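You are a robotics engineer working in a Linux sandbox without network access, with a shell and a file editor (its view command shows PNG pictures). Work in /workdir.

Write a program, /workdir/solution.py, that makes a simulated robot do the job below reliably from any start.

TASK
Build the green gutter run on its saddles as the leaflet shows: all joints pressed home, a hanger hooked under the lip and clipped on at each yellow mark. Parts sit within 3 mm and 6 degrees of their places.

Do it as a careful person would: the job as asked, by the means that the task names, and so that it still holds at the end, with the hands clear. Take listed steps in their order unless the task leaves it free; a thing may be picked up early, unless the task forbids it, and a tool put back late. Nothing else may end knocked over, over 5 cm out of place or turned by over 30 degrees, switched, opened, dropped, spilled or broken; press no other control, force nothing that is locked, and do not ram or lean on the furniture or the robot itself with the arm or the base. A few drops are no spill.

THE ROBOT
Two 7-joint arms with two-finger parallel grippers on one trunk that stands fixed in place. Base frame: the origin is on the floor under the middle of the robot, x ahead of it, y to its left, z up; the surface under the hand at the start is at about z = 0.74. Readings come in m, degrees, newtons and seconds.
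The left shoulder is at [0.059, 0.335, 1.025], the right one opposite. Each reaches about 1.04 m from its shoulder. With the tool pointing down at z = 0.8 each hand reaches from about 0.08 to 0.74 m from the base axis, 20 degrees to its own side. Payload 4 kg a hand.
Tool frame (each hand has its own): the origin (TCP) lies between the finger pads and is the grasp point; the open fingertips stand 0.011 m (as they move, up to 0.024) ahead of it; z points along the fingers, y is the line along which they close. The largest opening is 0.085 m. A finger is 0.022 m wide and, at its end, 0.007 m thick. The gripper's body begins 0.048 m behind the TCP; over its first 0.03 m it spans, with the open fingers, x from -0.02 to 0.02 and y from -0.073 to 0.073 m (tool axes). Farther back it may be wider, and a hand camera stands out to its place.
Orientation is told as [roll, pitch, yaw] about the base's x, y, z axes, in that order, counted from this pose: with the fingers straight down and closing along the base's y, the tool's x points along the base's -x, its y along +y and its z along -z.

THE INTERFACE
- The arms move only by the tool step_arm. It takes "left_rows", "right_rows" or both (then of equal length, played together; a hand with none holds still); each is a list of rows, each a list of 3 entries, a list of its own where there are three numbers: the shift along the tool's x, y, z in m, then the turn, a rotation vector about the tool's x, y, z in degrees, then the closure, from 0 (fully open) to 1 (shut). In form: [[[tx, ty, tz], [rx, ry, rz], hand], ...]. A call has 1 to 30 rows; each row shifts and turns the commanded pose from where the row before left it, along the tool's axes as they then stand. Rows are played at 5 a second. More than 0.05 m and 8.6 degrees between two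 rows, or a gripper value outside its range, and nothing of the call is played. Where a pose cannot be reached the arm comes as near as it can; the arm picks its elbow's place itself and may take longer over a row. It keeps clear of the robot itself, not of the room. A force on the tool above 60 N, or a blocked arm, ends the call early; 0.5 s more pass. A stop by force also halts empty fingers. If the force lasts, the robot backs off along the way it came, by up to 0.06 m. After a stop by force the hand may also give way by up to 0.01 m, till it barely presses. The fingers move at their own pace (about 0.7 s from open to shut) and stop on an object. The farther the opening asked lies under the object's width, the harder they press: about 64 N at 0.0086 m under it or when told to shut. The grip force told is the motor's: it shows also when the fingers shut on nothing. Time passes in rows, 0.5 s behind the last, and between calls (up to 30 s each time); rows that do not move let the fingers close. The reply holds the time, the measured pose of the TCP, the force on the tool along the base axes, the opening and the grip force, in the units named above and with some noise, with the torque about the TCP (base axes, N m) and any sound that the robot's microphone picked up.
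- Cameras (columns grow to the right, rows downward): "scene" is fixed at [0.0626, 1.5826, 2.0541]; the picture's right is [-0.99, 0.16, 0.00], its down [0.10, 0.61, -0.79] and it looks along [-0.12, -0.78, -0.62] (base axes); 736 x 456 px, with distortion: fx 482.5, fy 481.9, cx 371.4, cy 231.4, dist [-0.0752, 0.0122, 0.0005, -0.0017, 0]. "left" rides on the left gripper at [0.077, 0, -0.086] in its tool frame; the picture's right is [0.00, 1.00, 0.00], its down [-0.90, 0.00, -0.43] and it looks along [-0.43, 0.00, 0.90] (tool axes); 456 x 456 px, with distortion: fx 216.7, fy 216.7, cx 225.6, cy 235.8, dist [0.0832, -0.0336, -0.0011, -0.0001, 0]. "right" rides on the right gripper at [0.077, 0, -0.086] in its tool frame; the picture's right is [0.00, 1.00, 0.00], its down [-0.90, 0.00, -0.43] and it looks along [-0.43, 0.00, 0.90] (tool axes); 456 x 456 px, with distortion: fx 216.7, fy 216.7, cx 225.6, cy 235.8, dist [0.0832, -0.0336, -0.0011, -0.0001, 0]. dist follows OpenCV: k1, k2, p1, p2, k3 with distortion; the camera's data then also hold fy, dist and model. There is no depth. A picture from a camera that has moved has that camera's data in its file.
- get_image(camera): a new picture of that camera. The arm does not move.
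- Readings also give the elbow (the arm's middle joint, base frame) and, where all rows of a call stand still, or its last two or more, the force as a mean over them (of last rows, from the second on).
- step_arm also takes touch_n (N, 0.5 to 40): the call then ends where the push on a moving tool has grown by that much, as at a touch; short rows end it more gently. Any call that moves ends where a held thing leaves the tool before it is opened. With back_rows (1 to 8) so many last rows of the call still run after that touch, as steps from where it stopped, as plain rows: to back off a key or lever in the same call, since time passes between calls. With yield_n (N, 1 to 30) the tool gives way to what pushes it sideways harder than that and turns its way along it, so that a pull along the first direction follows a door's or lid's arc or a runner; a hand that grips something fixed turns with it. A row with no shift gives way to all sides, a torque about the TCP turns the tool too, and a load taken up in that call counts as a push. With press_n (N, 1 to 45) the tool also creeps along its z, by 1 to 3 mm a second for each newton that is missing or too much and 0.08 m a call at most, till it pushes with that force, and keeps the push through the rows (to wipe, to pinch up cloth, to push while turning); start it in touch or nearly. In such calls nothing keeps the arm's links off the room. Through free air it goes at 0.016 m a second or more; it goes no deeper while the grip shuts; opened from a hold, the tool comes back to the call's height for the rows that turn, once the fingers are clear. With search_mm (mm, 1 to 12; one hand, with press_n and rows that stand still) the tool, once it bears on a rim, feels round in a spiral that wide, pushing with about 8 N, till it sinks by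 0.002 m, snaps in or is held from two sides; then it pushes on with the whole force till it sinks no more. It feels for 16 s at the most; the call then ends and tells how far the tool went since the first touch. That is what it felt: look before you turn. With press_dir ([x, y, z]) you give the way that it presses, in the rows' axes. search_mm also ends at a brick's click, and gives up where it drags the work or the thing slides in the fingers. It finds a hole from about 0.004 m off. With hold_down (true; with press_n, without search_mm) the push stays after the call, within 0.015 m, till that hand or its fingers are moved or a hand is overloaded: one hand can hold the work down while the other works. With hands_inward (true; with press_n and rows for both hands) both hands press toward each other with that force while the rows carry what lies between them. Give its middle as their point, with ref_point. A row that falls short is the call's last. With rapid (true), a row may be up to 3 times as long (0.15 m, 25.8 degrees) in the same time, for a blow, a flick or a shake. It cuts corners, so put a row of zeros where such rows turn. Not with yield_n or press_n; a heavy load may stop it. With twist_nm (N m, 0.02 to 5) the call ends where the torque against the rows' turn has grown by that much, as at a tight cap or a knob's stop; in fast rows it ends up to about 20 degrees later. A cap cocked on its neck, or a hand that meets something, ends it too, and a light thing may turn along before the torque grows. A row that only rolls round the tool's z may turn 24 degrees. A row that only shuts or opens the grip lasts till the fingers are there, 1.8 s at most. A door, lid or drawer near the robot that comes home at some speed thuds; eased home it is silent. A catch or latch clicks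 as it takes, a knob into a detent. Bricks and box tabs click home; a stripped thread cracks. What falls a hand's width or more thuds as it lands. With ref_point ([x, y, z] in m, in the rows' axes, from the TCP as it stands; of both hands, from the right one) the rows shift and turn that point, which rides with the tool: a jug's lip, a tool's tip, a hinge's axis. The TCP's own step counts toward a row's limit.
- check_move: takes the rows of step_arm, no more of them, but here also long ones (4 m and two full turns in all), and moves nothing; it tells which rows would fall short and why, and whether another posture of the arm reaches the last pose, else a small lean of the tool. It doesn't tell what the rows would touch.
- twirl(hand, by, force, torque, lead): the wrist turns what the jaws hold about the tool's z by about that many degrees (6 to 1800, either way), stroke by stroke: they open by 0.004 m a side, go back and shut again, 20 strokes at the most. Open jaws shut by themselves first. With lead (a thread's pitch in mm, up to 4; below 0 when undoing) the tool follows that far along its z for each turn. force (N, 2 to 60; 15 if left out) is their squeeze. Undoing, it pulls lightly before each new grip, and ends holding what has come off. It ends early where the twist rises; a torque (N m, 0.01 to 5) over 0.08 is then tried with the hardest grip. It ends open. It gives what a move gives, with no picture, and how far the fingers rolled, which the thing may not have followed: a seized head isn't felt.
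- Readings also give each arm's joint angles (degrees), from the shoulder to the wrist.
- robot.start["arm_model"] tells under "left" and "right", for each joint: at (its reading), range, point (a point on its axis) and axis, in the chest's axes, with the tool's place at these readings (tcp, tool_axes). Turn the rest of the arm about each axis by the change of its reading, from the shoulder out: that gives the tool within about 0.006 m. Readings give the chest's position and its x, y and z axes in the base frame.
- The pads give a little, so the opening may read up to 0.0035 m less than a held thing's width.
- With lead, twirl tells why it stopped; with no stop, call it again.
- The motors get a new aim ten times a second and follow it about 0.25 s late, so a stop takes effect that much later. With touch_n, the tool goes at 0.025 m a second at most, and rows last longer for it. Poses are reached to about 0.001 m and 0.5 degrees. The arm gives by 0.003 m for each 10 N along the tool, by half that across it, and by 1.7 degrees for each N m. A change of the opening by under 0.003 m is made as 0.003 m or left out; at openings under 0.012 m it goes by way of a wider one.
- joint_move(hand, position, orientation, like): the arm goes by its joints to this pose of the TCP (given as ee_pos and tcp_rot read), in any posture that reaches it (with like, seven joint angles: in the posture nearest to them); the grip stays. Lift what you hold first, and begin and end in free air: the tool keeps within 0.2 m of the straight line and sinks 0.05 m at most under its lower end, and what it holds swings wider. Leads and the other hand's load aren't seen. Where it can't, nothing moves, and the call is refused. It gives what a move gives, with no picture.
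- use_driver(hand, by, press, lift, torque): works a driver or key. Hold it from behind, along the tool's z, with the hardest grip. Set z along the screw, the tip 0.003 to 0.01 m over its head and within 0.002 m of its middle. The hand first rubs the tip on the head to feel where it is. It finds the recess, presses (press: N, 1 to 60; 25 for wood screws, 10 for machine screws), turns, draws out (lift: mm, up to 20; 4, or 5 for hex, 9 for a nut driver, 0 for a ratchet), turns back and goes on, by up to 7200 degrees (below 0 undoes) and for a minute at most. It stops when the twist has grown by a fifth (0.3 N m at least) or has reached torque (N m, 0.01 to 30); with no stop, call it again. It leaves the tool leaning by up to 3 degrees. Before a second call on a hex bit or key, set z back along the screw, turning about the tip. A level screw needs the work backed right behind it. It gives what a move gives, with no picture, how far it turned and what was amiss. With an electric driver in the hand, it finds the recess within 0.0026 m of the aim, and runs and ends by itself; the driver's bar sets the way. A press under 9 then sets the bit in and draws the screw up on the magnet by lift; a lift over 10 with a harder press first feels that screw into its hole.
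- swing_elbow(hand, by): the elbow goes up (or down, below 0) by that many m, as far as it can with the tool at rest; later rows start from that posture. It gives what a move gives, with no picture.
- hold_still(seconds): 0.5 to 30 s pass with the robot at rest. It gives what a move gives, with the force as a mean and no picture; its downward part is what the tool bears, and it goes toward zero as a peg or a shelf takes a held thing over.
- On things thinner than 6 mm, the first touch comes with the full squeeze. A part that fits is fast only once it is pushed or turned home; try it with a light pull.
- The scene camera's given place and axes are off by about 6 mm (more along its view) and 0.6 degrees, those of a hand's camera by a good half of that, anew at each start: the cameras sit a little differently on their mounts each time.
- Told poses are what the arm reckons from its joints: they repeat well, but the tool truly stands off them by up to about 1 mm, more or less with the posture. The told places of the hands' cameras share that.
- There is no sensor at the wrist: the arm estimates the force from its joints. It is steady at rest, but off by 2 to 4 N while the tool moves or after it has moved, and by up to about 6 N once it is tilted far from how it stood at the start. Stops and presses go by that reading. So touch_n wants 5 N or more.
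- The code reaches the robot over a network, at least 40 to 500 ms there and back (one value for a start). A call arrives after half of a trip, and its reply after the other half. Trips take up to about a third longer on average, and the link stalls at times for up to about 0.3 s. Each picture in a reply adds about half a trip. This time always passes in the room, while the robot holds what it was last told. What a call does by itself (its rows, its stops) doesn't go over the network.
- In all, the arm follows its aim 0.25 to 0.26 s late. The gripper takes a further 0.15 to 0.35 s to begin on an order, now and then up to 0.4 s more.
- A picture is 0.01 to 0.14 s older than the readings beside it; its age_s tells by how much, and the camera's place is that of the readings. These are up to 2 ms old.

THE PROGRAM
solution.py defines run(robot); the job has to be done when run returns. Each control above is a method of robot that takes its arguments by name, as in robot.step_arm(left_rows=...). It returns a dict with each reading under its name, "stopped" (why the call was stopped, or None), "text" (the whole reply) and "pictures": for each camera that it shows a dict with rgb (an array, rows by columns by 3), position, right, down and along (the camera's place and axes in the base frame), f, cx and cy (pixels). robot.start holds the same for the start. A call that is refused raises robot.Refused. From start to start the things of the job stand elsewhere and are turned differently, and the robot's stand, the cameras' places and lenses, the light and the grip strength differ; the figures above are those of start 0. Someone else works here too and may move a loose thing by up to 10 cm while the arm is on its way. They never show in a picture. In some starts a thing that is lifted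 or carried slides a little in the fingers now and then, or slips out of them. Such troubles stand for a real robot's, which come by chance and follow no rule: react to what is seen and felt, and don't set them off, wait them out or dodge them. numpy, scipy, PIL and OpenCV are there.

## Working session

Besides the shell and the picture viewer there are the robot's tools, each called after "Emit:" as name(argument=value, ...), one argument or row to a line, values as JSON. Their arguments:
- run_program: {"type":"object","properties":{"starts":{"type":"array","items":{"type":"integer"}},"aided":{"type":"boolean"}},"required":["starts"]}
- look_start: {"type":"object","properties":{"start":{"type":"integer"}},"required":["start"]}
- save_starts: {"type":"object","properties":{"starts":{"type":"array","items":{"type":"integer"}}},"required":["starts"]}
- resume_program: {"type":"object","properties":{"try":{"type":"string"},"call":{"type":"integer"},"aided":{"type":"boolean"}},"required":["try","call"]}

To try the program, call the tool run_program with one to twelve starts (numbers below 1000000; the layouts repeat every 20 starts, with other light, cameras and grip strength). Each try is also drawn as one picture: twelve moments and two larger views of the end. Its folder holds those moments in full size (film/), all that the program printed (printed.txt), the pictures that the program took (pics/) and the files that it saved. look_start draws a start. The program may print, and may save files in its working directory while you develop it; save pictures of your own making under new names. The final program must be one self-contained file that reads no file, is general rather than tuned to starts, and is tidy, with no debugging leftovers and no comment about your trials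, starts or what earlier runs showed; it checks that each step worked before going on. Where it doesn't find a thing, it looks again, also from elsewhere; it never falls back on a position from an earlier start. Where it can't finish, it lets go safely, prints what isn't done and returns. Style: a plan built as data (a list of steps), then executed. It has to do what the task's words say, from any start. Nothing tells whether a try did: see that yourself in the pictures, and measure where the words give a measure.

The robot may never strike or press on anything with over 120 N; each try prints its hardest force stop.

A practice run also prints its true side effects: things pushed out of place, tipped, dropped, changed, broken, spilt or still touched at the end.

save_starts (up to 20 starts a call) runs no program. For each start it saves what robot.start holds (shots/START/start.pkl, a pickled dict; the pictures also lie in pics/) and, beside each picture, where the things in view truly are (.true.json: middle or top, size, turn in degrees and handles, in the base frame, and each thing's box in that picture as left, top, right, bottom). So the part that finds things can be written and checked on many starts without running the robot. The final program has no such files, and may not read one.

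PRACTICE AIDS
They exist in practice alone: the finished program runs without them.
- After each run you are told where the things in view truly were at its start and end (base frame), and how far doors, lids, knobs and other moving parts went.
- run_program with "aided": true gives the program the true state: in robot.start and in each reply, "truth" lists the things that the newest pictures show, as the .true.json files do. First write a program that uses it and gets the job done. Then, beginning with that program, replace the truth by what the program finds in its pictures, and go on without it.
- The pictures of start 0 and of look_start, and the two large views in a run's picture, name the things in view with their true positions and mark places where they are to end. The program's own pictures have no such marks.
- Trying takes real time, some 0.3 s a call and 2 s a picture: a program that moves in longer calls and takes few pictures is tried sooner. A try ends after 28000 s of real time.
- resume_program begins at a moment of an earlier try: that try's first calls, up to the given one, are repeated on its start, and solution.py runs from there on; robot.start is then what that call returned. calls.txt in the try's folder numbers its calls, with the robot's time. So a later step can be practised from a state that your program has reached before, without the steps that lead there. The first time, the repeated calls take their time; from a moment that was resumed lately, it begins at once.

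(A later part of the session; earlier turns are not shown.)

```bash
cd /workdir && cat src/d_fit.py src/e_search.py
```

```text
# ---------------------------------------------------------------- fitting shapes to pictures

# Usual tone of each stuff next to the board's wood (light, warm, green), and its spread.
TONE = np.array([(-0.1, 0, 0), (-0.75, -0.5, 0.21), (-0.48, -0.5, -0.08), (0.25, -0.46, -0.06), (-0.1, -0.33, -0.05),
                 (0.2, -0.42, -0.06), (-1.1, -0.42, -0.06), (0, -0.15, 0.08), (-1.15, -0.46, -0.07), (-0.15, -0.43, -0.06)])
SPREAD = np.array([(0.3, 0.06, 0.015), (0.4, 0.2, 0.05), (0.25, 0.07, 0.015), (0.3, 0.07, 0.015), (0.3, 0.1, 0.02),
                   (0.35, 0.06, 0.015), (0.35, 0.1, 0.03), (0.3, 0.1, 0.03), (0.25, 0.08, 0.02), (1.0, 0.1, 0.03)])


class Thing:
    def __init__(self, name, shape, T=None):
        self.name, self.shape, self.T = name, shape, T

    @property
    def middle(self):
        return apply(self.T, self.shape.middle)


def cast(eye, rays, things):
    """The stuff that each ray meets first, at which multiple of its length, and the number of that thing."""
    rays = rays.astype(np.float32)
    stuff, depth, owner = np.full(len(rays), ELSE), np.full(len(rays), np.inf, np.float32), np.full(len(rays), -1)
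    for number, thing in enumerate(things):
        shape, back = thing.shape, inv(thing.T)
        corners, local = shape.faces - apply(back, eye), (rays @ back[:3, :3].T).astype(np.float32)
        low, high = (f(corners, axis=(0, 1)) / (local + 1e-9) for f in (np.min, np.max))
        near = np.flatnonzero(np.maximum(low, high).min(axis=1) >= np.minimum(low, high).max(axis=1).clip(0) - 1e-3)
        if not len(near):
            continue
        height = np.einsum("ij,ij->i", corners[:, 0], shape.normals)
        walls = unit(np.cross(corners, np.roll(corners, -1, axis=1))) * np.sign(height)[:, None, None]
        inside = np.ones((len(near), len(corners)), bool)
        for side in range(4):
            inside &= local[near] @ walls[:, side].T.astype(np.float32) >= -1e-4
        ray, face = np.nonzero(inside & (np.abs(height) > 1e-3))
        ray = near[ray]
        far = height[face] / np.einsum("ij,ij->i", local[ray], shape.normals[face])
        far[shape.stuff[face, 0] == WOOD] *= 1.015  # what lies flat on wood is seen in front of it
        order = np.argsort(-far)
        order = order[(far[order] > 0.05) & (far[order] < depth[ray[order]])]
        ray, face = ray[order], face[order]
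        depth[ray], owner[ray], stuff[ray] = far[order], number, shape.stuff[face, (height[face] > 0).astype(int)]
    return stuff, depth, owner


class Outline:
    """The points of a thing's edges that a view should show, with the stuff on either side of each."""

    def __init__(self, view, thing, others):
        self.view = view
        scene, eye = [thing, *others, *view.near], view.T[:3, 3]
        points, tangents = apply(thing.T, thing.shape.edge), thing.shape.tangent @ thing.T[:3, :3].T
        uv = view.pixels(points)
        along = view.pixels(points + 0.5 * tangents) - uv
        kept = np.flatnonzero(view.shows(uv, 5) & (np.linalg.norm(along, axis=1) > 0.08))
        rays = points[kept] - eye
        aside = unit(np.cross(rays, tangents[kept])) * np.linalg.norm(rays, axis=1)[:, None] / view.lens[0, 0]
        stuff, depth, owner = (np.reshape(a, (2, -1)) for a in cast(eye, np.r_[rays - 0.1 * aside, rays + 0.1 * aside], scene))
        a, b = stuff
        sharp = np.linalg.norm((TONE[b] - TONE[a]) / np.hypot(SPREAD[a], SPREAD[b]), axis=1) > 1.3
        good = sharp & (depth.min(axis=0) > 0.99) & (owner == 0).any(axis=0)
        kept, rays, aside, stuff = kept[good], rays[good], aside[good], stuff[:, good]
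        wide = cast(eye, np.r_[rays - 2 * aside, rays + 2 * aside], scene)[0].reshape(2, -1)
        good = (wide == stuff).all(axis=0)
        self.index = kept = kept[good]
        self.points, self.stuff = points[kept], stuff[:, good]
        normals = unit(along[kept]) @ np.array([[0, 1], [-1, 0]])
        toward = view.pixels(points[kept] + aside[good]) - uv[kept]
        self.normals = normals * np.sign(np.sum(normals * toward, axis=1))[:, None]

    def match(self, move, reach):
        """Looks across each edge for the step between its two stuffs: where it is, and how clear (0 to 1)."""
        uv = self.view.pixels(apply(move, self.points))
        steps = np.arange(-2 * reach - 4, 2 * reach + 5) / 2
        a, b = self.stuff
        gap = TONE[b] - TONE[a]
        axis = gap / (SPREAD[a] ** 2 + SPREAD[b] ** 2)
        axis /= np.sum(axis * gap, axis=1)[:, None]
        tones = sample(self.view.tones, uv[:, None] + steps[:, None] * self.normals[:, None])
        level = np.einsum("nsk,nk->ns", tones - TONE[a][:, None], axis).clip(-0.3, 1.3)
        rise = (level[:, 8:] + level[:, 6:-2] - level[:, 2:-6] - level[:, :-8]) / 2
        best = np.argmax(rise * (1 - 0.3 * (steps[4:-4] / reach) ** 2), axis=1)
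        clear = rise[np.arange(len(best)), best].clip(0, 1)
        uv = uv + steps[4 + best, None] * self.normals
        colours = sample(self.view.rgb, uv[:, None] + np.linspace(-2, 2, 9)[:, None] * self.normals[:, None])
        change = colours[:, -1] - colours[:, 0]
        share = np.einsum("nsk,nk->ns", colours - colours[:, :1], change) / (np.sum(change ** 2, axis=1)[:, None] + 1)
        finer = 2 - (share.clip(0, 1).sum(axis=1) - 0.5) / 2
        return uv + finer.clip(-1, 1)[:, None] * self.normals, clear


class Rings:
    """The points of a cage's wire rings that a view should show. They serve in place of its outline."""

    def __init__(self, view, thing, others):
        self.view, eye, a = view, view.T[:3, 3], np.linspace(0, 2 * np.pi, 48, endpoint=False)
        points, ahead = (apply(thing.T, [(r * np.cos(b), r * np.sin(b), z) for r, z in thing.shape.rings for b in a + by])
                         for by in (0, 0.01))

        def seen(places):
            return view.shows(view.pixels(places), 5) & (cast(eye, places - eye, [*others, *view.near])[1] > 0.99)

        kept, inside = seen(points), apply(thing.T, thing.shape.cloud[::3] * (0.8, 0.8, 0.9) + (0, 0, 4))
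        self.points = points[kept]
        self.normals = unit(view.pixels(ahead) - view.pixels(points))[kept] @ np.array([[0, 1], [-1, 0]])
        mesh = sample(view.mesh, view.pixels(inside))[seen(inside)]
        self.trust = np.clip(np.percentile(mesh, 30) / 0.012 - 0.8, 0, 1) if len(mesh) else 0.0  # rings count only on a mesh

    def match(self, move, reach):
        """Looks across each ring for a thin light line: where it is, and how clear (0 to 1)."""
        uv, steps = self.view.pixels(apply(move, self.points)), np.arange(-4 * reach - 10, 4 * reach + 11) / 4
        across = uv[:, None] + steps[:, None] * self.normals[:, None]
        level = sum(sample(self.view.blue, across + by * self.normals[:, None, ::-1] * (1, -1)) for by in (-1.5, 0, 1.5)) / 3
        ridge = level[:, 10:-10] - 0.7 * np.maximum(level[:, 20:], level[:, :-20]) - 0.3 * np.minimum(level[:, 20:], level[:, :-20])
        best = np.argmax(ridge * (1 - 0.3 * (steps[10:-10] / reach) ** 2), axis=1)
        return uv + steps[10 + best, None] * self.normals, self.trust * (ridge[np.arange(len(best)), best] / 0.12).clip(0, 1)


def fit(things, views, others, slack, frame=None, reaches=(6, 3, 2), doubt=0):
    """Moves things, as one, until their edges agree with the views; returns the share of edges that then do.

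    slack tells how far they may be from where they were thought to be: along and about the frame's axes.
    doubt is a number of edge points that count as disagreeing, so that a few good ones prove nothing."""
    frame = pose(things[0].middle) if frame is None else frame
    slack, x = np.r_[slack[:3], np.radians(slack[3:])], np.zeros(6)
    scene = [*things, *(other for other in others if other not in things)]
    for reach in reaches:
        outlines = [(Rings if thing.shape.rings else Outline)(view, thing, [other for other in scene if other is not thing])
                    for view in views for thing in things]
        outlines, undo = [o for o in outlines if len(o.points)], inv(frame @ screw(x))
        if not outlines:
            return 0.0
        for _ in range(2):
            found = [o.match(frame @ screw(x) @ undo, reach) for o in outlines]
            clear = np.concatenate([c for _, c in found])

            def gaps(six):
                move = frame @ screw(six) @ undo
                return np.concatenate([np.sum((o.view.pixels(apply(move, o.points)) - uv) * o.normals, axis=1)
                                       for o, (uv, _) in zip(outlines, found)])

            gap = gaps(x)
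            slope = np.column_stack([(gaps(x + 1e-4 * e) - gap) / 1e-4 for e in np.eye(6)])
            step = np.zeros(6)
            for spread in np.geomspace(reach, reach / 3, 5):
                weight = 0.3 * (clear - 0.2).clip(0) / (1 + ((gap + slope @ step) / spread) ** 2) ** 2
                step = -np.linalg.solve(slope.T * weight @ slope + np.diag(slack ** -2),
                                        slope.T @ (weight * gap) + x / slack ** 2)
            x, gap = x + step, gap + slope @ step
        for thing in things:
            thing.T = frame @ screw(x) @ undo @ thing.T
    fit.n = len(gap)  # DEV
    across, agree = unit(slope[:, :3]), (clear > 0.4) & (np.abs(gap) < 1.2)
    shares = eigh(across.T * agree @ across + 0.5 * np.eye(3), across.T @ across + (2 + doubt) * np.eye(3), eigvals_only=True)
    return float(shares[:2].mean() ** (0.65 if things[0].shape.rings else 1))  # much of a ring is always lost in the mesh


def best_fit(things, starts, views, others, slack, enough=0.7, **how):
    """Fits from several starting poses and keeps the best."""
    tried = []
    for start in starts:
        for thing, T in zip(things, start):
            thing.T = T
        tried.append((fit(things, views, others, slack, **how), [thing.T for thing in things]))
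        if tried[-1][0] > enough:
            break
    best_fit.all = [round(a, 2) for a, _ in tried]  # DEV
    agree, poses = max(tried, key=lambda entry: entry[0])
    for thing, T in zip(things, poses):
        thing.T = T
    return agree


def yellow_marks(gutter, views, others):
    """Where along a gutter the marks on the inside of its back wall are."""
    ys = np.arange(gutter.shape.cloud[:, 1].min() + 5, gutter.shape.cloud[:, 1].max() - 5, 0.5)
    wall = apply(gutter.T, [[(GUTTER[2][0], y, z) for z in (20, 30, 40, 50)] for y in ys])
    total, count = np.zeros((2, len(ys)))
    for view in views:
        eye, uv = view.T[:3, 3], view.pixels(wall)
        stuff, depth, _ = cast(eye, wall.reshape(-1, 3) - eye, [gutter, *others, *view.near])
        weight = view.shows(uv, 3) & ((stuff == GREY) & (depth > 0.99)).reshape(uv.shape[:2])
        weight = weight * ((unit(wall - eye) @ gutter.T[:3, 0]) > 0.15)
        total += np.sum(weight * sample(view.tones, uv)[..., 1], axis=1)
        count += weight.sum(axis=1)
    warm = total / count.clip(1)
    warm = np.where(count > 1, warm - np.median(warm[count > 1] if count.max() > 1 else 0), 0)
    runs, number = label(warm > 0.12)
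    return [float(np.average(ys[runs == k], weights=warm[runs == k] - 0.12)) for k in range(1, number + 1)
            if 5 < np.sum(runs == k) < 24 and warm[runs == k].max() > 0.22]


def edge_field(view):
    """The strength and direction of the edge at each pixel, whichever of its sides is the lighter."""
    image = cv2.GaussianBlur(view.raw_tones * np.float32((1, 1, 2)), (0, 0), 0.8)
    slope = cv2.Sobel(image, -1, 1, 0) / 16 + 1j * cv2.Sobel(image, -1, 0, 1) / 8
    doubled = np.sum(slope ** 2, axis=-1)
    doubled = doubled / (np.abs(doubled) ** 0.75 + 0.03 ** 1.5)
    return np.float32(np.dstack([doubled.real, doubled.imag]))


class Likeness:
    """How a part looked in the hand when it was gripped. Later pictures show how it has moved in the fingers."""

    def __init__(self, view, part):
        eye, (rows, columns) = view.T[:3, 3], view.rgb.shape[:2]
        rays = 100 * view.rays(np.stack(np.meshgrid(np.arange(columns), np.arange(rows)), -1))
        _, depth, owner = (a.reshape(rows, columns) for a in cast(eye, rays, [part, *view.near]))
        depth = cv2.erode(np.where(owner == 0, depth, 9), np.ones((7, 7)))
        clear = (depth < 9) & (cv2.dilate(np.uint8(owner > 0), np.ones((13, 13))) == 0)
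        edges = edge_field(view)[clear]
        kept = np.argsort(-np.linalg.norm(edges, axis=1))[:2500]
        self.points = apply(inv(part.T), eye + rays[clear.ravel()][kept] * depth[clear][kept, None])
        self.edges = edges[kept]

    def follow(self, view, part, tool):
        """Moves the part between the pads to where it matches the view; returns how well it then does."""
        field, points = edge_field(view), apply(inv(tool) @ part.T, self.points)
        fall = unit(-tool[2, [0, 2]])

        def move(x):
            slide = x[0] * fall + x[1] * vec(fall[1], -fall[0])
            return at(slide[0], 0, slide[1]) @ turn("y", x[2])

        def match(x):
            edges = sample(field, view.pixels(apply(tool @ move(x), points)))
            return np.sum(edges * self.edges) / np.linalg.norm(edges) / np.linalg.norm(self.edges)

        start = max((vec(slide, 0, 0) for slide in np.arange(-2, 22, 0.5)), key=lambda x: match(x) - 0.006 * x[0])
        best = minimize(lambda x: 0.02 * np.hypot(x[1], x[2]) - match(x), start, method="Nelder-Mead",
                        options={"initial_simplex": start + 0.7 * np.tri(4, 3, -1), "xatol": 0.05}).x
        part.T = tool @ move(best) @ inv(tool) @ part.T
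        Likeness.info = best, 0  # DEV
        return match(best)

# ---------------------------------------------------------------- searching

KINDS = ((WIRE,), (GREEN,), (GREY,), (METAL, WIRE, WHITE), (BLACK, HAND))  # stuffs that look alike
KIND = np.array([next((k for k, kind in enumerate(KINDS) if stuff in kind), -1) for stuff in range(len(TONE))])


class Search:
    """A box of cells, each with how much the views agree that it holds each kind of stuff.

    What the known things hide or account for is left out."""

    def __init__(self, views, known, low, high, cell=3.5):
        self.views, self.known, self.low, self.cell = views, list(known), low, cell
        cells = np.stack(np.meshgrid(*(np.arange(a, b, cell, np.float32) for a, b in zip(low, high)), indexing="ij"), -1)
        total, count = np.zeros((*cells.shape[:3], len(KINDS)), np.float32), np.zeros(cells.shape[:3], np.float32)
        for view in views:
            eye, (rows, columns) = view.T[:3, 3], view.rgb.shape[:2]
            rays = unit(view.rays(np.stack(np.meshgrid(np.arange(1, columns, 3), np.arange(1, rows, 3)), -1)))
            stuff, depth, _ = (a.reshape((rows + 1) // 3, -1) for a in cast(eye, 100 * rays, [*known, *view.near]))
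            odds = (1 + np.sum(((view.tones[:, :, None] - TONE) / SPREAD) ** 2, axis=-1) / 5) ** -4 / SPREAD.prod(axis=1)
            like = np.stack([odds[..., kind].sum(axis=-1) / odds.sum(axis=-1) for kind in KINDS], -1)
            like[..., KIND[WIRE]] = (view.mesh / 0.07 - 0.35).clip(0, 1)
            told = cv2.dilate(np.float32(np.dstack([np.isin(stuff, kind) for kind in KINDS])), np.ones((3, 3)))
            like = np.float32(like * (1 - cv2.resize(told, (columns, rows))))
            for k, slab in enumerate(cells):
                uv = view.pixels(slab)
                seen = view.shows(uv) & (np.linalg.norm(slab - eye, axis=-1) < 6 + sample(100 * depth.clip(0, 20), uv / 3))
                total[k] += seen[..., None] * sample(like, uv)
                count[k] += seen
        mean = np.moveaxis(total, -1, 0) / np.maximum(count, min(len(views), 2))
        field = [level - 0.8 * cv2.GaussianBlur(level, (0, 0), 15 / cell) for level in np.ascontiguousarray(mean ** 1.5)]
        self.field = np.pad(field, ((0, 0), (1, 1), (1, 1), (1, 1)), constant_values=-0.1)

    def guesses(self, shape, level=None, rest=np.eye(4), count=8):
        """The likeliest poses of a shape: in this rest on this level, or with no level, turned any way."""
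        rng, field, resting = np.random.default_rng(0), self.field, level is not None
        picked = rng.permutation(len(shape.cloud))[:400]
        cloud = np.float32(shape.cloud[picked] - shape.middle)
        normals, kinds = shape.normals[shape.cloud_face[picked]], KIND[shape.stuff[shape.cloud_face[picked]]]

        def scores(turns, places, n):
            matrices, places = np.float32(turns.as_matrix()), np.float32((places - self.low) / self.cell + 1.5)
            out = []
            for part in np.array_split(np.arange(len(places)), len(places) // 2000 + 1):
                cells = (matrices[part] @ (cloud[:n].T / self.cell) + places[part, :, None]).astype(int)
                upper = np.where(matrices[part, 2] @ normals[:n].T > 0.2, kinds[:n, 0], kinds[:n, 1])
                index = np.ravel_multi_index((upper, *cells.swapaxes(0, 1)), field.shape, mode="clip")
                out.append(field.take(index).mean(axis=1))
            return np.concatenate(out)

        n = 150000 if resting else 600000
        odds = field[np.bincount(kinds[:, 1]).argmax()].clip(0).ravel().astype(float) ** 2 + 1e-12
        spots = np.column_stack(np.unravel_index(rng.choice(len(odds), n, p=odds / odds.sum()), field.shape[1:]))
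        turns = Rot.from_euler("z", rng.uniform(0, 7, (n, 1))) if resting else Rot.from_quat(rng.normal(size=(n, 4)))
        turns = turns * Rot.from_matrix(rest[:3, :3])
        places = self.low + (spots - 1) * self.cell - turns.apply(cloud[rng.integers(len(cloud), size=n)])
        if resting:
            places[:, 2] = level - apply(rest, shape.cloud - shape.middle)[:, 2].min()
        best = np.argsort(-scores(turns, places, 80))[:300]
        turns, places, parent = turns[best], places[best], np.repeat(np.arange(300), 16)
        for size in (10, 7, 5, 4, 3, 2, 1.5, 1):
            tries = rng.normal(size=(len(parent), 6)) * size * ((1, 1, 0, 0, 0, 0.015) if resting else (1, 1, 1, 0.03, 0.03, 0.03))
            tries[::16] = 0
            turns, places = Rot.from_rotvec(tries[:, 3:]) * turns[parent], places[parent] + tries[:, :3]
            score = scores(turns, places, 400).reshape(300, 16)
            best = score.argmax(axis=1) + 16 * np.arange(300)
            turns, places, score = turns[best], places[best], score.max(axis=1)
        found = []
        for k in np.argsort(-score):
            for spin in (0, 180):
                guess = pose(places[k], turns[k].as_matrix()) @ inv(rest) @ turn("z", spin) @ rest @ at(*-shape.middle)
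                if len(found) < count and all(shape.gap(guess, other) > 15 for other in found):
                    found.append(guess)
        return found

    def find(self, things, level=None, hunches=()):
        """Puts the first thing, and the others at the same pose, where they agree best with the views."""
        slack, reaches = (vec(12, 12, 12, 30, 30, 30), (15, 12)) if level is None else (vec(6, 6, 0.1, 0.5, 0.5, 8), ())
        starts = [[guess] * len(things) for guess in (*hunches, *self.guesses(things[0].shape, level)) if guess is not None]
        return best_fit(things, starts, self.views, self.known, slack, reaches=(*reaches, 9, 5, 3, 2), doubt=6)

    def strike_out(self, thing):
        """Takes a thing that has been found out of the search."""
        self.known.append(thing)
        cells = np.unique(((apply(thing.T, thing.shape.cloud) - self.low) / self.cell + 1.5).astype(int), axis=0)
        for step in np.ndindex(5, 5, 5):
            x, y, z = (cells + step - 2).clip(0, np.array(self.field.shape[1:]) - 1).T
            self.field[:, x, y, z] = self.field[:, x, y, z].clip(None, 0)
```

```bash
cd /workdir && cat src/f_robot.py src/g_parts.py
```

```text
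# ---------------------------------------------------------------- the robot

OPEN = 85.0
EYE = vec(77, 0, -86)  # a hand's camera in its tool frame


class Relief:
    """The height of the tallest thing at each place."""

    def __init__(self, things, margin=0):
        points = np.concatenate([apply(thing.T, thing.shape.cloud) for thing in things])
        self.low = points[:, :2].min(axis=0) - 40
        cells = ((points[:, :2] - self.low) / 2).astype(int)
        heights = np.full(cells.max(axis=0) + 20, points[:, 2].min(), np.float32)
        np.maximum.at(heights, tuple(cells.T), points[:, 2])
        self.heights = cv2.dilate(heights, np.ones((3 + margin // 2 * 2,) * 2))

    def room(self, points):
        """How far these points could sink before one of them touches."""
        cells = ((points[:, :2] - self.low) / 2).astype(int).clip(0, np.array(self.heights.shape) - 1)
        return np.min(points[:, 2] - self.heights[tuple(cells.T)])


class Room:
    """How near points come to a set of things."""

    def __init__(self, things):
        self.tree = cKDTree(np.concatenate([apply(thing.T, thing.shape.cloud) for thing in things]))

    def distances(self, points, most):
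        return self.tree.query(points, distance_upper_bound=most)[0].clip(None, most)

    def touches(self, points, margin):
        """Whether any of the points is within the margin of something."""
        return self.distances(points, margin).min() < margin


class Arm:
    """One arm: what it reads, what it was last told and what it holds."""

    def __init__(self, rig, side):
        self.rig, self.side, self.camera = rig, side, Camera()
        self.sign = 1 if side == "left" else -1
        self.aim, self.closure, self.zero = self.T, 0.0, np.zeros(3)
        self.trail = []  # the poses it has passed since it was last in free air
        self.load = self.grip = self.likeness = None  # the part in the hand, how it was gripped, and how it looked
        self.held = None  # that part's pose in the tool frame

    @property
    def other(self):
        return self.rig.right if self is self.rig.left else self.rig.left

    def read(self, name):
        return np.array(self.rig.now[f"{self.side}_{name}"], float)

    @property
    def T(self):
        return pose(1000 * self.read("ee_pos"), Rot.from_euler("xyz", self.read("tcp_rot"), degrees=True).as_matrix()) @ down(0)

    @property
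    def width(self):
        return float(1000 * self.read("gripper_width"))

    @property
    def hand(self):
        return Thing("hand", hand_shape(round(self.width)), self.T)

    @property
    def bulk(self):
        """Points all over the hand and what it holds, in the tool frame."""
        points = hand_shape(round(self.width)).cloud
        return np.r_[points, apply(self.held, self.load.shape.cloud)] if self.load else points

    @property
    def force(self):
        return self.read("wrist_force") - self.zero

    @property
    def twisted(self):
        """Whether the arm has drifted far from its working posture."""
        return abs(self.read("joint angles")[2]) > 100 or self.read("joint angles")[5] < 10

    def lose(self):
        part, self.load = self.load, None
        part.lose()
        return Trouble(f"the {part.name} has slipped out of the hand")

    def tare(self):
        if np.linalg.norm(self.read("wrist_force")) > 14:
            raise Trouble(f"the {self.side} hand bears on something")
        self.zero = self.read("wrist_force")

    def stretch(self, T):
        """The distance from the shoulder to the wrist with the tool at this pose."""
        return np.linalg.norm(apply(T, (0, 0, -309.5)) - (59, self.sign * 335, 1025))

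    def reaches(self, T):
        return 265 < self.stretch(T) < 708 and 55 < stance(T)[5] < 305

    def can_pass(self, *way):
        """Asks the robot whether the arm could go through these poses."""
        corners = [stance(T) for T in (self.aim, *way)]
        poses = [from_stance(s) for a, b in zip(corners, corners[1:]) for s in np.linspace(a, b, 6)[1:]]
        rows = [self.row(A, B) for A, B in zip([self.aim, *poses], poses)]
        try:
            return "every row is in reach" in self.rig.robot.check_move(**{f"{self.side}_rows": rows})["text"]
        except self.rig.robot.Refused:
            return False

    def track(self, way, speed, spin, pause):
        """One pose for each row of a way through these poses."""
        last, poses = stance(self.aim), []
        for goal in map(stance, way):
            step = goal - last
            swing = np.linalg.norm(step[3:5]) + abs(step[5])
            rows = int(np.ceil(5 * max(np.linalg.norm(step[:3]) / speed, swing / spin, 0.1)))
            poses += [from_stance(last + step * min(k / rows, 1)) for k in range(1, rows + pause + 1)]
            last = goal
        return poses

    def row(self, A, B):
        six = unscrew(inv(A) @ B)
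        return [(six[:3] / 1000).tolist(), np.degrees(six[3:]).tolist(), self.closure]

    def row_to(self, T):
        last, self.aim = self.aim, T
        return self.row(last, T)

    def go(self, *way, **how):
        return self.rig.go({self: way}, **how)

    def settle(self, T, **how):
        """Goes to a pose in free air and makes up for what the arm falls short by."""
        self.go(T, **how)
        self.aim = self.T
        if apart(self.T, T)[0] > 0.6:
            self.go(T, speed=30)

    def creep(self, T, **how):
        """Goes on to a pose and makes up for how far the hand has strayed along y."""
        self.aim = at(y=np.clip(self.T[1, 3] - self.aim[1, 3], -1, 1)) @ self.aim
        return self.go(T, **how)

    def feel_for_gap(self):
        """Presses down lightly and feels round till what the hand holds sinks in."""
        rows = {f"{self.side}_rows": [self.row(self.T, self.T)] * 30}
        self.rig.call("step_arm", **rows, press_n=8, press_dir=(-self.T[2, :3]).tolist(), search_mm=6)
        self.aim = self.T

    def retrace(self):
        """Goes back into free air the way it came."""
        gaps = [sum(apart(self.T, T)) for T in self.trail]
        way = [self.T]
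        for T in reversed(self.trail[:int(np.argmin(gaps)) or 1] if gaps else []):
            if sum(apart(way[-1], T)) > 2.5:
                way.append(T)
        self.go(*way, speed=50, spin=15, may_stop=True)
        self.aim, self.trail = self.T, []

    def jaws(self, width):
        closure = float(np.clip(1 - width / OPEN, 0, 1))
        if closure != self.closure:
            self.closure = closure
            self.go(self.aim, pause=0)


class Rig:
    """Both arms, their cameras and the microphone."""

    def __init__(self, robot):
        self.robot, self.now = robot, robot.start
        self.snaps = self.pops = 0  # how often a joint has been heard to go home, and to come apart
        self.arms = self.left, self.right = Arm(self, "left"), Arm(self, "right")
        self.first_views = [View(robot.start["pictures"][arm.side], arm.camera, [arm.hand]) for arm in self.arms]

    def call(self, control, **arguments):
        self.now = getattr(self.robot, control)(**arguments)
        heard = "".join(line for line in self.now["text"].splitlines() if line.startswith("heard:"))
        self.snaps, self.pops = self.snaps + heard.count("snap"), self.pops + heard.count("pop")
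        for arm in self.arms:
            if arm.load:
                arm.load.T = arm.T @ arm.held
        return self.now["stopped"]

    def go(self, ways, speed=200.0, spin=40.0, pause=1, may_stop=False, **how):
        """Takes one arm or both along their ways; returns why that was stopped, if it may be."""
        tracks = {arm: arm.track(way, speed, spin, pause) for arm, way in ways.items()}
        length, pops = max(map(len, tracks.values())), self.pops
        for arm, way in ways.items():
            arm.trail += [arm.T, *way[:-1]]
        for first in range(0, length, 30):
            rows = {f"{arm.side}_rows": [arm.row_to(track[min(k, len(track) - 1)]) for k in range(first, min(first + 30, length))]
                    for arm, track in tracks.items()}
            stopped = self.call("step_arm", **rows, **how)
            if self.pops > pops:
                raise Trouble("a joint has come apart")
            if stopped:
                for arm in tracks:
                    arm.aim = arm.T
                    if arm.load and "left the tool" in stopped and f"{arm.side} hand" in stopped:
                        raise arm.lose()
                if may_stop:
                    return stopped
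                if "left the tool" not in stopped:
                    raise Trouble(f"a move was stopped: {stopped}")
                return self.go({arm: way[-1:] for arm, way in ways.items()}, speed, spin, pause, **how)
        return None

    def look(self, arm):
        picture = self.robot.get_image(camera=arm.side)["pictures"][arm.side]
        return View(picture, arm.camera, [a.hand for a in self.arms])


# ---------------------------------------------------------------- the parts and their grips

SEEN = 0.3  # the share of a thing's edges that must agree with a picture
FOUND = 0.36  # the same, where nothing else tells that it is there
GLIMPSED = 0.18  # the same, where the camera's place is known only roughly or little of the thing is in view


@dataclass(eq=False)
class Grip:
    tool: np.ndarray  # the tool's pose in the part's frame
    opening: float  # on the way in
    shut: float = 0.0  # what is asked of the jaws to hold it
    width: float = 2.0  # what they then read

    @cache
    def weakness(self, shape):
        """A cost that grows as the pads cover less of a part, and as the part's weight pulls farther from them."""
        x, y, z = apply(inv(self.tool), shape.cloud).T
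        tip = fingertip(self.width)
        covered = (np.abs(x) < 11) & (z < tip) & (z > tip - 38) & (np.abs(np.abs(y) - self.width / 2) < 3)
        lever = np.linalg.norm(apply(inv(self.tool), shape.middle)[[0, 2]])
        return 400 / max(covered.sum(), 1) + lever / 4


def leaning(lean, yaw=180):
    """Fingers down, with the wrist leaned toward the front of the gutter."""
    return turn("y", -lean) @ down(yaw)


def wall_grips(ys):
    return [Grip(at(62.5, y, 70) @ turn("x", lean) @ down(270), 18) for lean in (0, 15, -15, 30, -30) for y in ys]


def cap_grips(cap):
    """Holds on the plate of a cap that is on the run, in the long gutter's frame."""
    inward = np.sign(cap.shape.middle[1])
    return [Grip(cap.seat @ at(15, inward, z) @ leaning(lean), 20) for z in (78, 84) for lean in (0, 10, 20)]


def pinches(*spots):
    """Grips from all round each spot, which is given as its place, the axis along which the fingers close, and its width."""
    across = {"x": turn("z", 90), "y": np.eye(4), "z": turn("x", 90)}
    return [Grip(at(*place) @ across[axis] @ turn("y", angle) @ turn("z", side) @ at(z=-ahead),
                 min(width + 15, OPEN), width - 4 if width > 30 else 0, width)
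            for ahead in (2, 10, 17, 23, 28) for place, axis, width in spots for angle in range(0, 360, 15) for side in (0, 180)]


@dataclass(eq=False)
class Part(Thing):
    name: str
    shape: Shape
    seat: np.ndarray  # its place in the long gutter's frame
    grips: list  # those with which it is put on the run, the best first
    pinches: list  # those with which it can be turned over or moved aside
    rests: list  # how it may be laid down, the best first, each with the tilt from which it falls into that
    slot: np.ndarray = None  # a cap's place in the board's frame: it stands only there
    T: np.ndarray = None  # unknown until it is found
    last_seen: np.ndarray = None  # its pose before it was lost

    def lose(self):
        self.last_seen, self.T = self.T, None

    def twins(self, step):
        """The poses that are the same as the one it has: a round part's spins, in these steps."""
        return [self.T @ turn("z", spin) for spin in range(0, 360, step if self.shape.is_round else 360)]


def kit():
    """The parts that are to be put on the long gutter."""
    upright, on_back, on_ends = np.eye(4), turn("z", 90) @ turn("y", 90), (turn("x", 90), turn("x", -90))
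    joiner = Part("joiner", joiner_shape(), at(y=-161), [Grip(at(-65.3, -13.5, 94.5) @ down(270), 18)],
                  pinches(((66, 0, 70), "x", 2), *(((66, y, 45), "x", 2) for y in (-14, 14, -20, 20)), *(((22, y, -3), "z", 2) for y in (-14, 14)),
                          ((60, 0, 45), "y", 59), ((22, 0, 3), "y", 59), ((-40, 0, 40), "y", 59)),
                  [(upright, 25), (on_back, 25), *((end, 15) for end in on_ends)])
    short = Part("short gutter", gutter_shape(SHORT), at(y=-257), wall_grips((0, -30, 30)),
                 pinches(*(((62.5, y, 70), "x", 2) for y in (0, -60, 60)), *(((62.5, y, 45), "x", 2) for y in (-78, 78)),
                         *(((22, y, 0), "z", 2) for y in (-78, 78))),
                 [(upright, 30), (on_back, 30), *((end, 5) for end in on_ends)])
    hangers = [Part("hanger", hanger_shape(), None,
                    [Grip(at(x, 0, 29) @ leaning(lean), opening, width=22)
                     for opening in (40, 32) for x in (5, 12, -2) for lean in (15, 10, 20, 25, 30, 5)],
                    pinches(((15, 0, 18), "y", 22), ((-35, 0, 10), "y", 22), ((50, 0, 15), "y", 22),
                            *(((60, y, 20), "x", 5) for y in (-5, 5)), *(((-60, y, 15), "x", 5) for y in (-5, 5)),
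                            *(((-25, y, 2), "z", 2) for y in (-4, 4))),
                    [(upright, 20), *((side, 30) for side in on_ends)]) for _ in range(3)]
    outlet = Part("outlet", outlet_shape(), at(*HOLE, -27.5),
                  [Grip(at(z=41) @ leaning(lean), 72, 50, 57) for lean in (10, 0, 20)],
                  pinches(((0, 0, 30), "y", 57), ((0, 0, 12), "y", 46), ((0, 12, 16.5), "z", 33)), [(upright, 30), (on_back, 30)])
    strainer = Part("strainer", strainer_shape(), at(*HOLE, -15.5),
                    [Grip(at(z=58) @ leaning(lean), 72, 53, 55) for lean in (10, 0, 20)],
                    pinches(((0, 0, 40), "y", 55), ((0, 0, 38), "z", 75)), [(upright, 10), (on_back, 50)])
    caps = [Part(name, cap_shape(-out), at(y=seat), [Grip(at(17, -out, 68) @ leaning(0), 20)],
                 pinches(*(((66, -9 * out, z), "x", 2) for z in (45, 70)), ((15, -out, 70), "y", 2), ((-66, -7 * out, 75), "z", 26)),
                 [(upright, 0), (turn("x", -90 * out), 75)], at(2, slot, -31.8))
            for name, out, seat, slot in (("left cap", 1, 162.2, 274), ("right cap", -1, -354, -473))]
    return [joiner, short, *hangers, outlet, strainer, *caps]


def spun_like(T, other):
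    """A round part's pose, spun about its axis to face the same way as the other pose."""
    x = inv(T)[:3, :3] @ other[:3, 0]
    return T @ turn("z", np.degrees(np.arctan2(x[1], x[0])))
```

```bash
cd /workdir && cat src/h_bench.py
```

```text
# ---------------------------------------------------------------- looking and moving

# Places looked at first, for each hand: a spot on the board, the tool's lean about x and y, and its yaw.
SURVEY = [(((-90, 220), (0, 0, 90)), ((-90, -200), (0, 0, 90))),
          (((-110, 220), (0, -12, 180)), ((-110, -200), (0, 15, 180))),
          (((-70, 300), (0, 0, 270)), ((-90, -200), (25, 0, 270))),
          (((-110, 40), (20, 0, 270)), ((-90, -400), (0, 0, 270))),
          (((-110, 40), (0, 12, 180)), ((-110, -400), (0, -12, 180))),
          (((-110, 40), (-25, 0, 90)), ((-90, -400), (-25, 0, 90)))]


class Bench:
    """What is known of the things on the board, and the ways to look at them and to move among them."""

    def __init__(self, robot):
        self.rig = Rig(robot)
        self.left, self.right = self.rig.arms
        self.board, self.long = Thing("board", board_shape()), Thing("long gutter", gutter_shape(LONG, HOLE))
        self.parts, self.run = kit(), [self.long]  # run: all that is joined together
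        self.home = None  # the long gutter's place in the board's frame
        self.marks = []  # where along the run the hangers go
        self.posted = []  # hands that stand at the run to back it
        self.misses = []  # tool poses at which a grip has failed

    @property
    def things(self):
        return [thing for thing in (self.board, self.long, *self.parts) if thing.T is not None]

    @property
    def level(self):
        return self.board.T[2, 3] + BOARD_TOP

    @property
    def off_saddles(self):
        x, _, z = (inv(self.board.T @ self.home) @ self.long.T)[:3, 3]
        return abs(z) > 1 or abs(x) > 6

    def without(self, *things):
        return [thing for thing in self.things if thing not in things]

    def named(self, name):
        return next(part for part in self.parts if part.name == name)

    # ---- moving

    def way(self, arm, goal, sag=0):
        """Up, across and down to a tool pose, no higher than the things under the way call for."""
        margin = 6 if arm.load else 16
        relief, points = Relief(self.without(arm.load), margin), arm.bulk
        a, b, ways = stance(arm.aim), stance(goal), []
        for corners in ([], [np.r_[a[0], b[1:]]], [np.r_[b[0], a[1:]]]):
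            stances, height = [a, *corners, b], max(a[2], b[2])
            for p, q in zip(stances, stances[1:]):
                for s in np.linspace(p, q, int(np.linalg.norm((q - p) * (1, 1, 0, 2, 2, 2)) / 6) + 2):
                    height = max(height, s[2] + margin + sag - relief.room(apply(from_stance(s), points)))
            ways.append((height + 8 * len(corners), [from_stance(np.r_[s[:2], height, s[3:]]) for s in stances]))
        poses = [arm.aim, *min(ways, key=lambda entry: entry[0])[1], goal]
        return [T for last, T in zip(poses, poses[1:]) if max(apart(last, T)) > 0.5] or [goal]

    def travel(self, arm, goal, sag=0):
        """Takes a hand to a tool pose in free air, after the other hand has made room.

        sag is how much lower than believed its load may hang."""
        other = arm.other
        if not other.load and other not in self.posted and arm.sign * (goal[1, 3] - other.T[1, 3]) < 300:
            self.park(other)
        for afresh in (arm.twisted and not arm.load, True):
            if afresh:
                arm.go(at(z=max(0, self.level + 310 - arm.T[2, 3])) @ arm.aim)
                self.unwind(arm)
            try:
                arm.go(*self.way(arm, goal, sag), speed=150 if arm.load else 220)
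            finally:
                arm.aim, arm.trail = arm.T, []
            if apart(arm.T, goal)[0] < 8 and apart(arm.T, goal)[1] < 4:
                return
            if afresh or "out of reach" not in self.rig.now["text"]:
                break
        raise Trouble(f"the {arm.side} hand does not reach its place")

    def unwind(self, arm):
        """Brings an arm to the posture in which its wrist can turn the tool freely both ways."""
        for x, y, z, lean in ((0.55, 0.22, 1.1, 15), (0.45, 0.3, 1.08, 0), (0.5, 0.35, 1.15, 0), (0.55, 0.4, 1.05, 10)):
            try:
                self.rig.call("joint_move", hand=arm.side, position=[x, arm.sign * y, z], orientation=[0, -lean, 180],
                              like=[0, 15, 0, 85, 0, 80, 0])
            except self.rig.robot.Refused:
                continue
            arm.aim, arm.trail = arm.T, []
            return
        raise Trouble(f"the {arm.side} arm finds no way to its working posture")

    def park(self, arm):
        x, y, z = self.board.T[:3, 3]
        arm.go(*self.way(arm, at(430, y - 100 + arm.sign * 450, z + 250) @ down(180)), speed=220)
        arm.aim, arm.trail = arm.T, []

    def raise_hands(self):
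        self.posted = []
        self.rig.go({arm: [at(z=max(0, self.level + 175 - arm.T[2, 3])) @ arm.aim] for arm in self.rig.arms}, speed=150)
        for arm in self.rig.arms:
            arm.aim, arm.trail = arm.T, []

    def withdraw(self, arm, by=70):
        arm.aim = arm.T
        arm.go(arm.aim @ at(z=-by), speed=100)
        arm.trail = []

    # ---- looking

    def viewpoint(self, arm, spot, lean_and_yaw, distance=265):
        """A tool pose, as near as can be to this lean, from which the camera has a spot in the middle of its clear field."""
        relief = Relief(self.things, 20)
        changes = [(x, y, far) for x in range(-30, 31, 10) for y in range(-30, 31, 10) for far in range(0, 150, 15)]
        for x, y, far in sorted(changes, key=lambda change: np.hypot(*change[:2]) + change[2] / 5):
            T = from_stance(np.r_[spot, vec(x, y, 0) + lean_and_yaw]) @ at(*(-EYE - (distance + far) * vec(-0.15, 0, 0.99)))
            if arm.reaches(T) and relief.room(apply(T, hand_shape(85).cloud)) > 15:
                return T
        raise Trouble(f"the {arm.side} hand cannot look there")

    def find_board(self):
        views = list(self.rig.first_views)
        for arm in self.rig.arms:
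            self.unwind(arm)
        for shift in (0, 170, -170):
            self.rig.go({arm: [at(500, arm.sign * 220 + shift, 1120) @ leaning(28)] for arm in self.rig.arms})
            views += [self.rig.look(arm) for arm in self.rig.arms]
            if Search(views, [], vec(250, -550, 780), vec(900, 650, 890), 5).find([self.long, self.board], 788) > GLIMPSED:
                return
        raise Trouble("the long gutter is not in sight")

    def survey(self):
        self.find_board()
        views = {arm: [] for arm in self.rig.arms}
        for stations in SURVEY:
            self.rig.go({arm: [self.viewpoint(arm, apply(self.board.T, (*spot, BOARD_TOP)), attitude, 280)]
                         for arm, (spot, attitude) in zip(views, stations)}, pause=2)
            for arm in views:
                views[arm].append(self.rig.look(arm))
        for arm in views:
            arm.trail = []
        self.take_stock(views)
        self.inspect()  # the run's place is noted from where it is checked later, so that the views' errors cancel
        self.home = inv(self.board.T) @ self.long.T

    def take_stock(self, views):
        """Calibrates the cameras and finds everything, from each hand's views."""
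        xs, ys = np.meshgrid(*(np.arange(low + 6, high - 6) for low, high in (BOARD_X, BOARD_Y)), indexing="ij")
        grid = apply(self.board.T, np.stack([xs, ys, np.full_like(xs, BOARD_TOP)], -1))
        for arm in views:
            arm.camera.wood = np.median([view.wood_tone() for view in views[arm]], axis=0)
        level = np.mean([calibrate(arm.camera, views[arm], grid, self.level) for arm in views])
        views = sum(views.values(), [])
        heading = np.degrees(np.arctan2(self.board.T[1, 0], self.board.T[0, 0]))
        self.board.T = self.long.T = at(*self.board.T[:2, 3], level - BOARD_TOP) @ turn("z", heading)
        fit([self.long, self.board], views, [], vec(8, 8, 0.01, 0.001, 0.001, 2), reaches=(12, 9, 5, 3, 2))
        fit([self.board], views, self.things, vec(2, 2, 0.01, 0.001, 0.001, 0.5))
        if self.track_run(views) < SEEN:
            raise Trouble("the long gutter is not where it seemed to be")
        self.home = inv(self.board.T) @ self.long.T
        for cap in (part for part in self.parts if part.slot is not None):
            cap.T = self.board.T @ cap.slot
            if fit([cap], views, self.things, vec(4, 2, 1, 3, 1, 2)) < SEEN:
                cap.T = None
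        search = self.search(views, self.things)
        for part in self.parts:
            if part.T is None:
                if search.find([part], self.level) > FOUND:
                    search.strike_out(part)
                else:
                    part.T = None
        self.marks = yellow_marks(self.long, views, self.without(self.long))

    def search(self, views, known, middle=None):
        if middle is None:
            points = apply(self.board.T, self.board.shape.cloud)
            return Search(views, known, points.min(axis=0) - (30, 30, 0), points.max(axis=0) + (30, 30, 60))
        return Search(views, known, np.r_[middle[:2] - 190, self.level - 15], np.r_[middle[:2] + 190, self.level + 160])

    def place_run(self, T):
        self.long.T = T
        for part in self.run[1:]:
            part.T = T @ part.seat

    def track_run(self, views, slack=vec(1.5, 2.5, 0.01, 0.001, 0.001, 0.3), **how):
        """Corrects where the run lies, by its green parts."""
        before, green = self.long.T, [thing for thing in self.run if GREEN in thing.shape.stuff]
        agree = fit(green, views, self.things, slack, before @ at(20, -80, 0), **how)
        self.place_run(self.long.T if agree > SEEN else before)
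        return agree

    def inspect(self):
        """Looks along the whole run, and finds it and the board anew: the run may have slid, rolled or been knocked aside."""
        views = []
        for ys, attitude in (((150, -200), (0, -25, 180)), ((60, -340), (0, 0, 180))):
            self.rig.go({arm: self.way(arm, self.viewpoint(arm, apply(self.board.T, (0, y, 0)), attitude, 290))
                         for arm, y in zip(self.rig.arms, ys)})
            views += [self.rig.look(arm) for arm in self.rig.arms]
        for arm in self.rig.arms:
            arm.trail = []
        fit([self.board], views, self.things, vec(4, 6, 0.01, 0.001, 0.001, 1), reaches=(9, 5, 3, 2))
        home, tried = self.board.T @ self.home, []
        y = (inv(home) @ self.long.T)[1, 3]
        flat, free = vec(4, 6, 0.01, 0.001, 0.001, 1), vec(5, 6, 3, 1, 5, 1.5)
        for start, slack in (*((at(y=y + by), flat) for by in (0, -15, -30, -45, 15)),
                             (at(6, y, 3) @ turn("y", -6), free), (at(-6, y, 3) @ turn("y", 6), free)):
            self.place_run(home @ start)
            agree = self.track_run(views, slack)
            if slack is flat or apart(home, self.long.T)[1] > 3:
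                tried.append((agree, self.long.T))
            if agree > 0.5 and slack is flat:
                break
        if max(agree for agree, _ in tried) < SEEN:
            for guess in self.search(views, self.without(*self.run)).guesses(self.long.shape):
                self.place_run(guess)
                tried.append((self.track_run(views, vec(9, 12, 9, 5, 9, 5), reaches=(15, 12, 9, 5, 3, 2)), self.long.T))
        agree, T = max(tried, key=lambda entry: entry[0])
        self.place_run(T)
        if agree < SEEN:
            raise Trouble("the run is not seen on its saddles")
        return views

    def sight(self, arm):
        """Looks at what a hand holds, which may have slid in the fingers, and at the run."""
        view, part, before = self.rig.look(arm), arm.load, arm.load.T
        if arm.likeness.follow(view, part, arm.T) < 0.45:
            part.T = before
            if not part.shape.is_round:  # a round part centres itself in its hole
                raise Trouble(f"the {part.name} is not seen in the hand")
        arm.held = inv(arm.T) @ part.T
        self.track_run([view])

    def sight_across(self, arm):
        """Lets the other hand look at a held cap, which the hand's own camera sees only edge on."""
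        cap, other = arm.load, arm.other
        other.jaws(OPEN)
        self.travel(other, self.viewpoint(other, cap.middle, (38 * arm.sign, 0, 180), 290))
        views, before, middle = [self.rig.look(other)], cap.T, at(*cap.shape.middle)
        self.track_run(views)
        starts = [[at(z=-slide) @ before] for slide in (0, 8, 16, 24, 32)]
        if best_fit([cap], starts, views, self.things, vec(3, 0.2, 4, 2, 4, 0.2), 0.6, reaches=(9, 5, 3, 2)) < SEEN:
            cap.T = before
            raise Trouble(f"the {cap.name} is not seen in the hand")
        slide = unscrew(inv(before @ middle) @ cap.T @ middle) * (1, 0, 1, 0, 1, 0)  # the pads keep it in its plane
        cap.T = before @ middle @ screw(slide) @ inv(middle)
        arm.held = inv(arm.T) @ cap.T

    def sight_swing(self, arm):
        """Looks how far a cap that is pinched by its flared rim has swung about the fingertips."""
        cap, pivot = arm.load, at(*apply(arm.T, (0, 0, fingertip(0) - 4)))
        starts = [[pivot @ turn("z", swing) @ inv(pivot) @ cap.T] for swing in (0, 10, -10)]
        if best_fit([cap], starts, [self.rig.look(arm)], self.things, vec(1, 2, 2, 6, 3, 6), frame=pivot,
                    reaches=(12, 9, 5, 3, 2)) > GLIMPSED:
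            arm.held = inv(arm.T) @ cap.T

    def seek(self, part):
        """Looks for a part around where it was, then all over the board."""
        places = [] if part.last_seen is None else [apply(part.last_seen, part.shape.middle)]
        places += [apply(self.board.T, (-70, y, 0)) for y in (250, 30, -200, -420)]
        for place in places:
            arm = self.left if place[1] > 0 else self.right
            arm.jaws(OPEN)
            views = []
            for attitude in ((-10, 0, 270), (0, -25, 180), (0, 10, 180), (10, 0, 90)):
                self.travel(arm, self.viewpoint(arm, np.r_[place[:2], self.level], attitude, 300))
                views.append(self.rig.look(arm))
            self.track_run(views)
            search = self.search(views, self.things, place)
            tried = [(search.find([part], self.level) + 0.05, part.T)]
            if tried[0][0] < 0.5:
                lying = [T for rest, _ in part.rests[1:] for T in search.guesses(part.shape, self.level, rest, 2)]
                tried.append((search.find([part], hunches=[part.last_seen, *lying]), part.T))
            agree, part.T = max(tried, key=lambda entry: entry[0])
            if agree > FOUND and all(np.linalg.norm(part.middle - other.middle) > 12 for other in self.without(part)
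                                     if other.name == part.name):
                return
            part.T = None
        raise Trouble(f"the {part.name} is not in sight")
```

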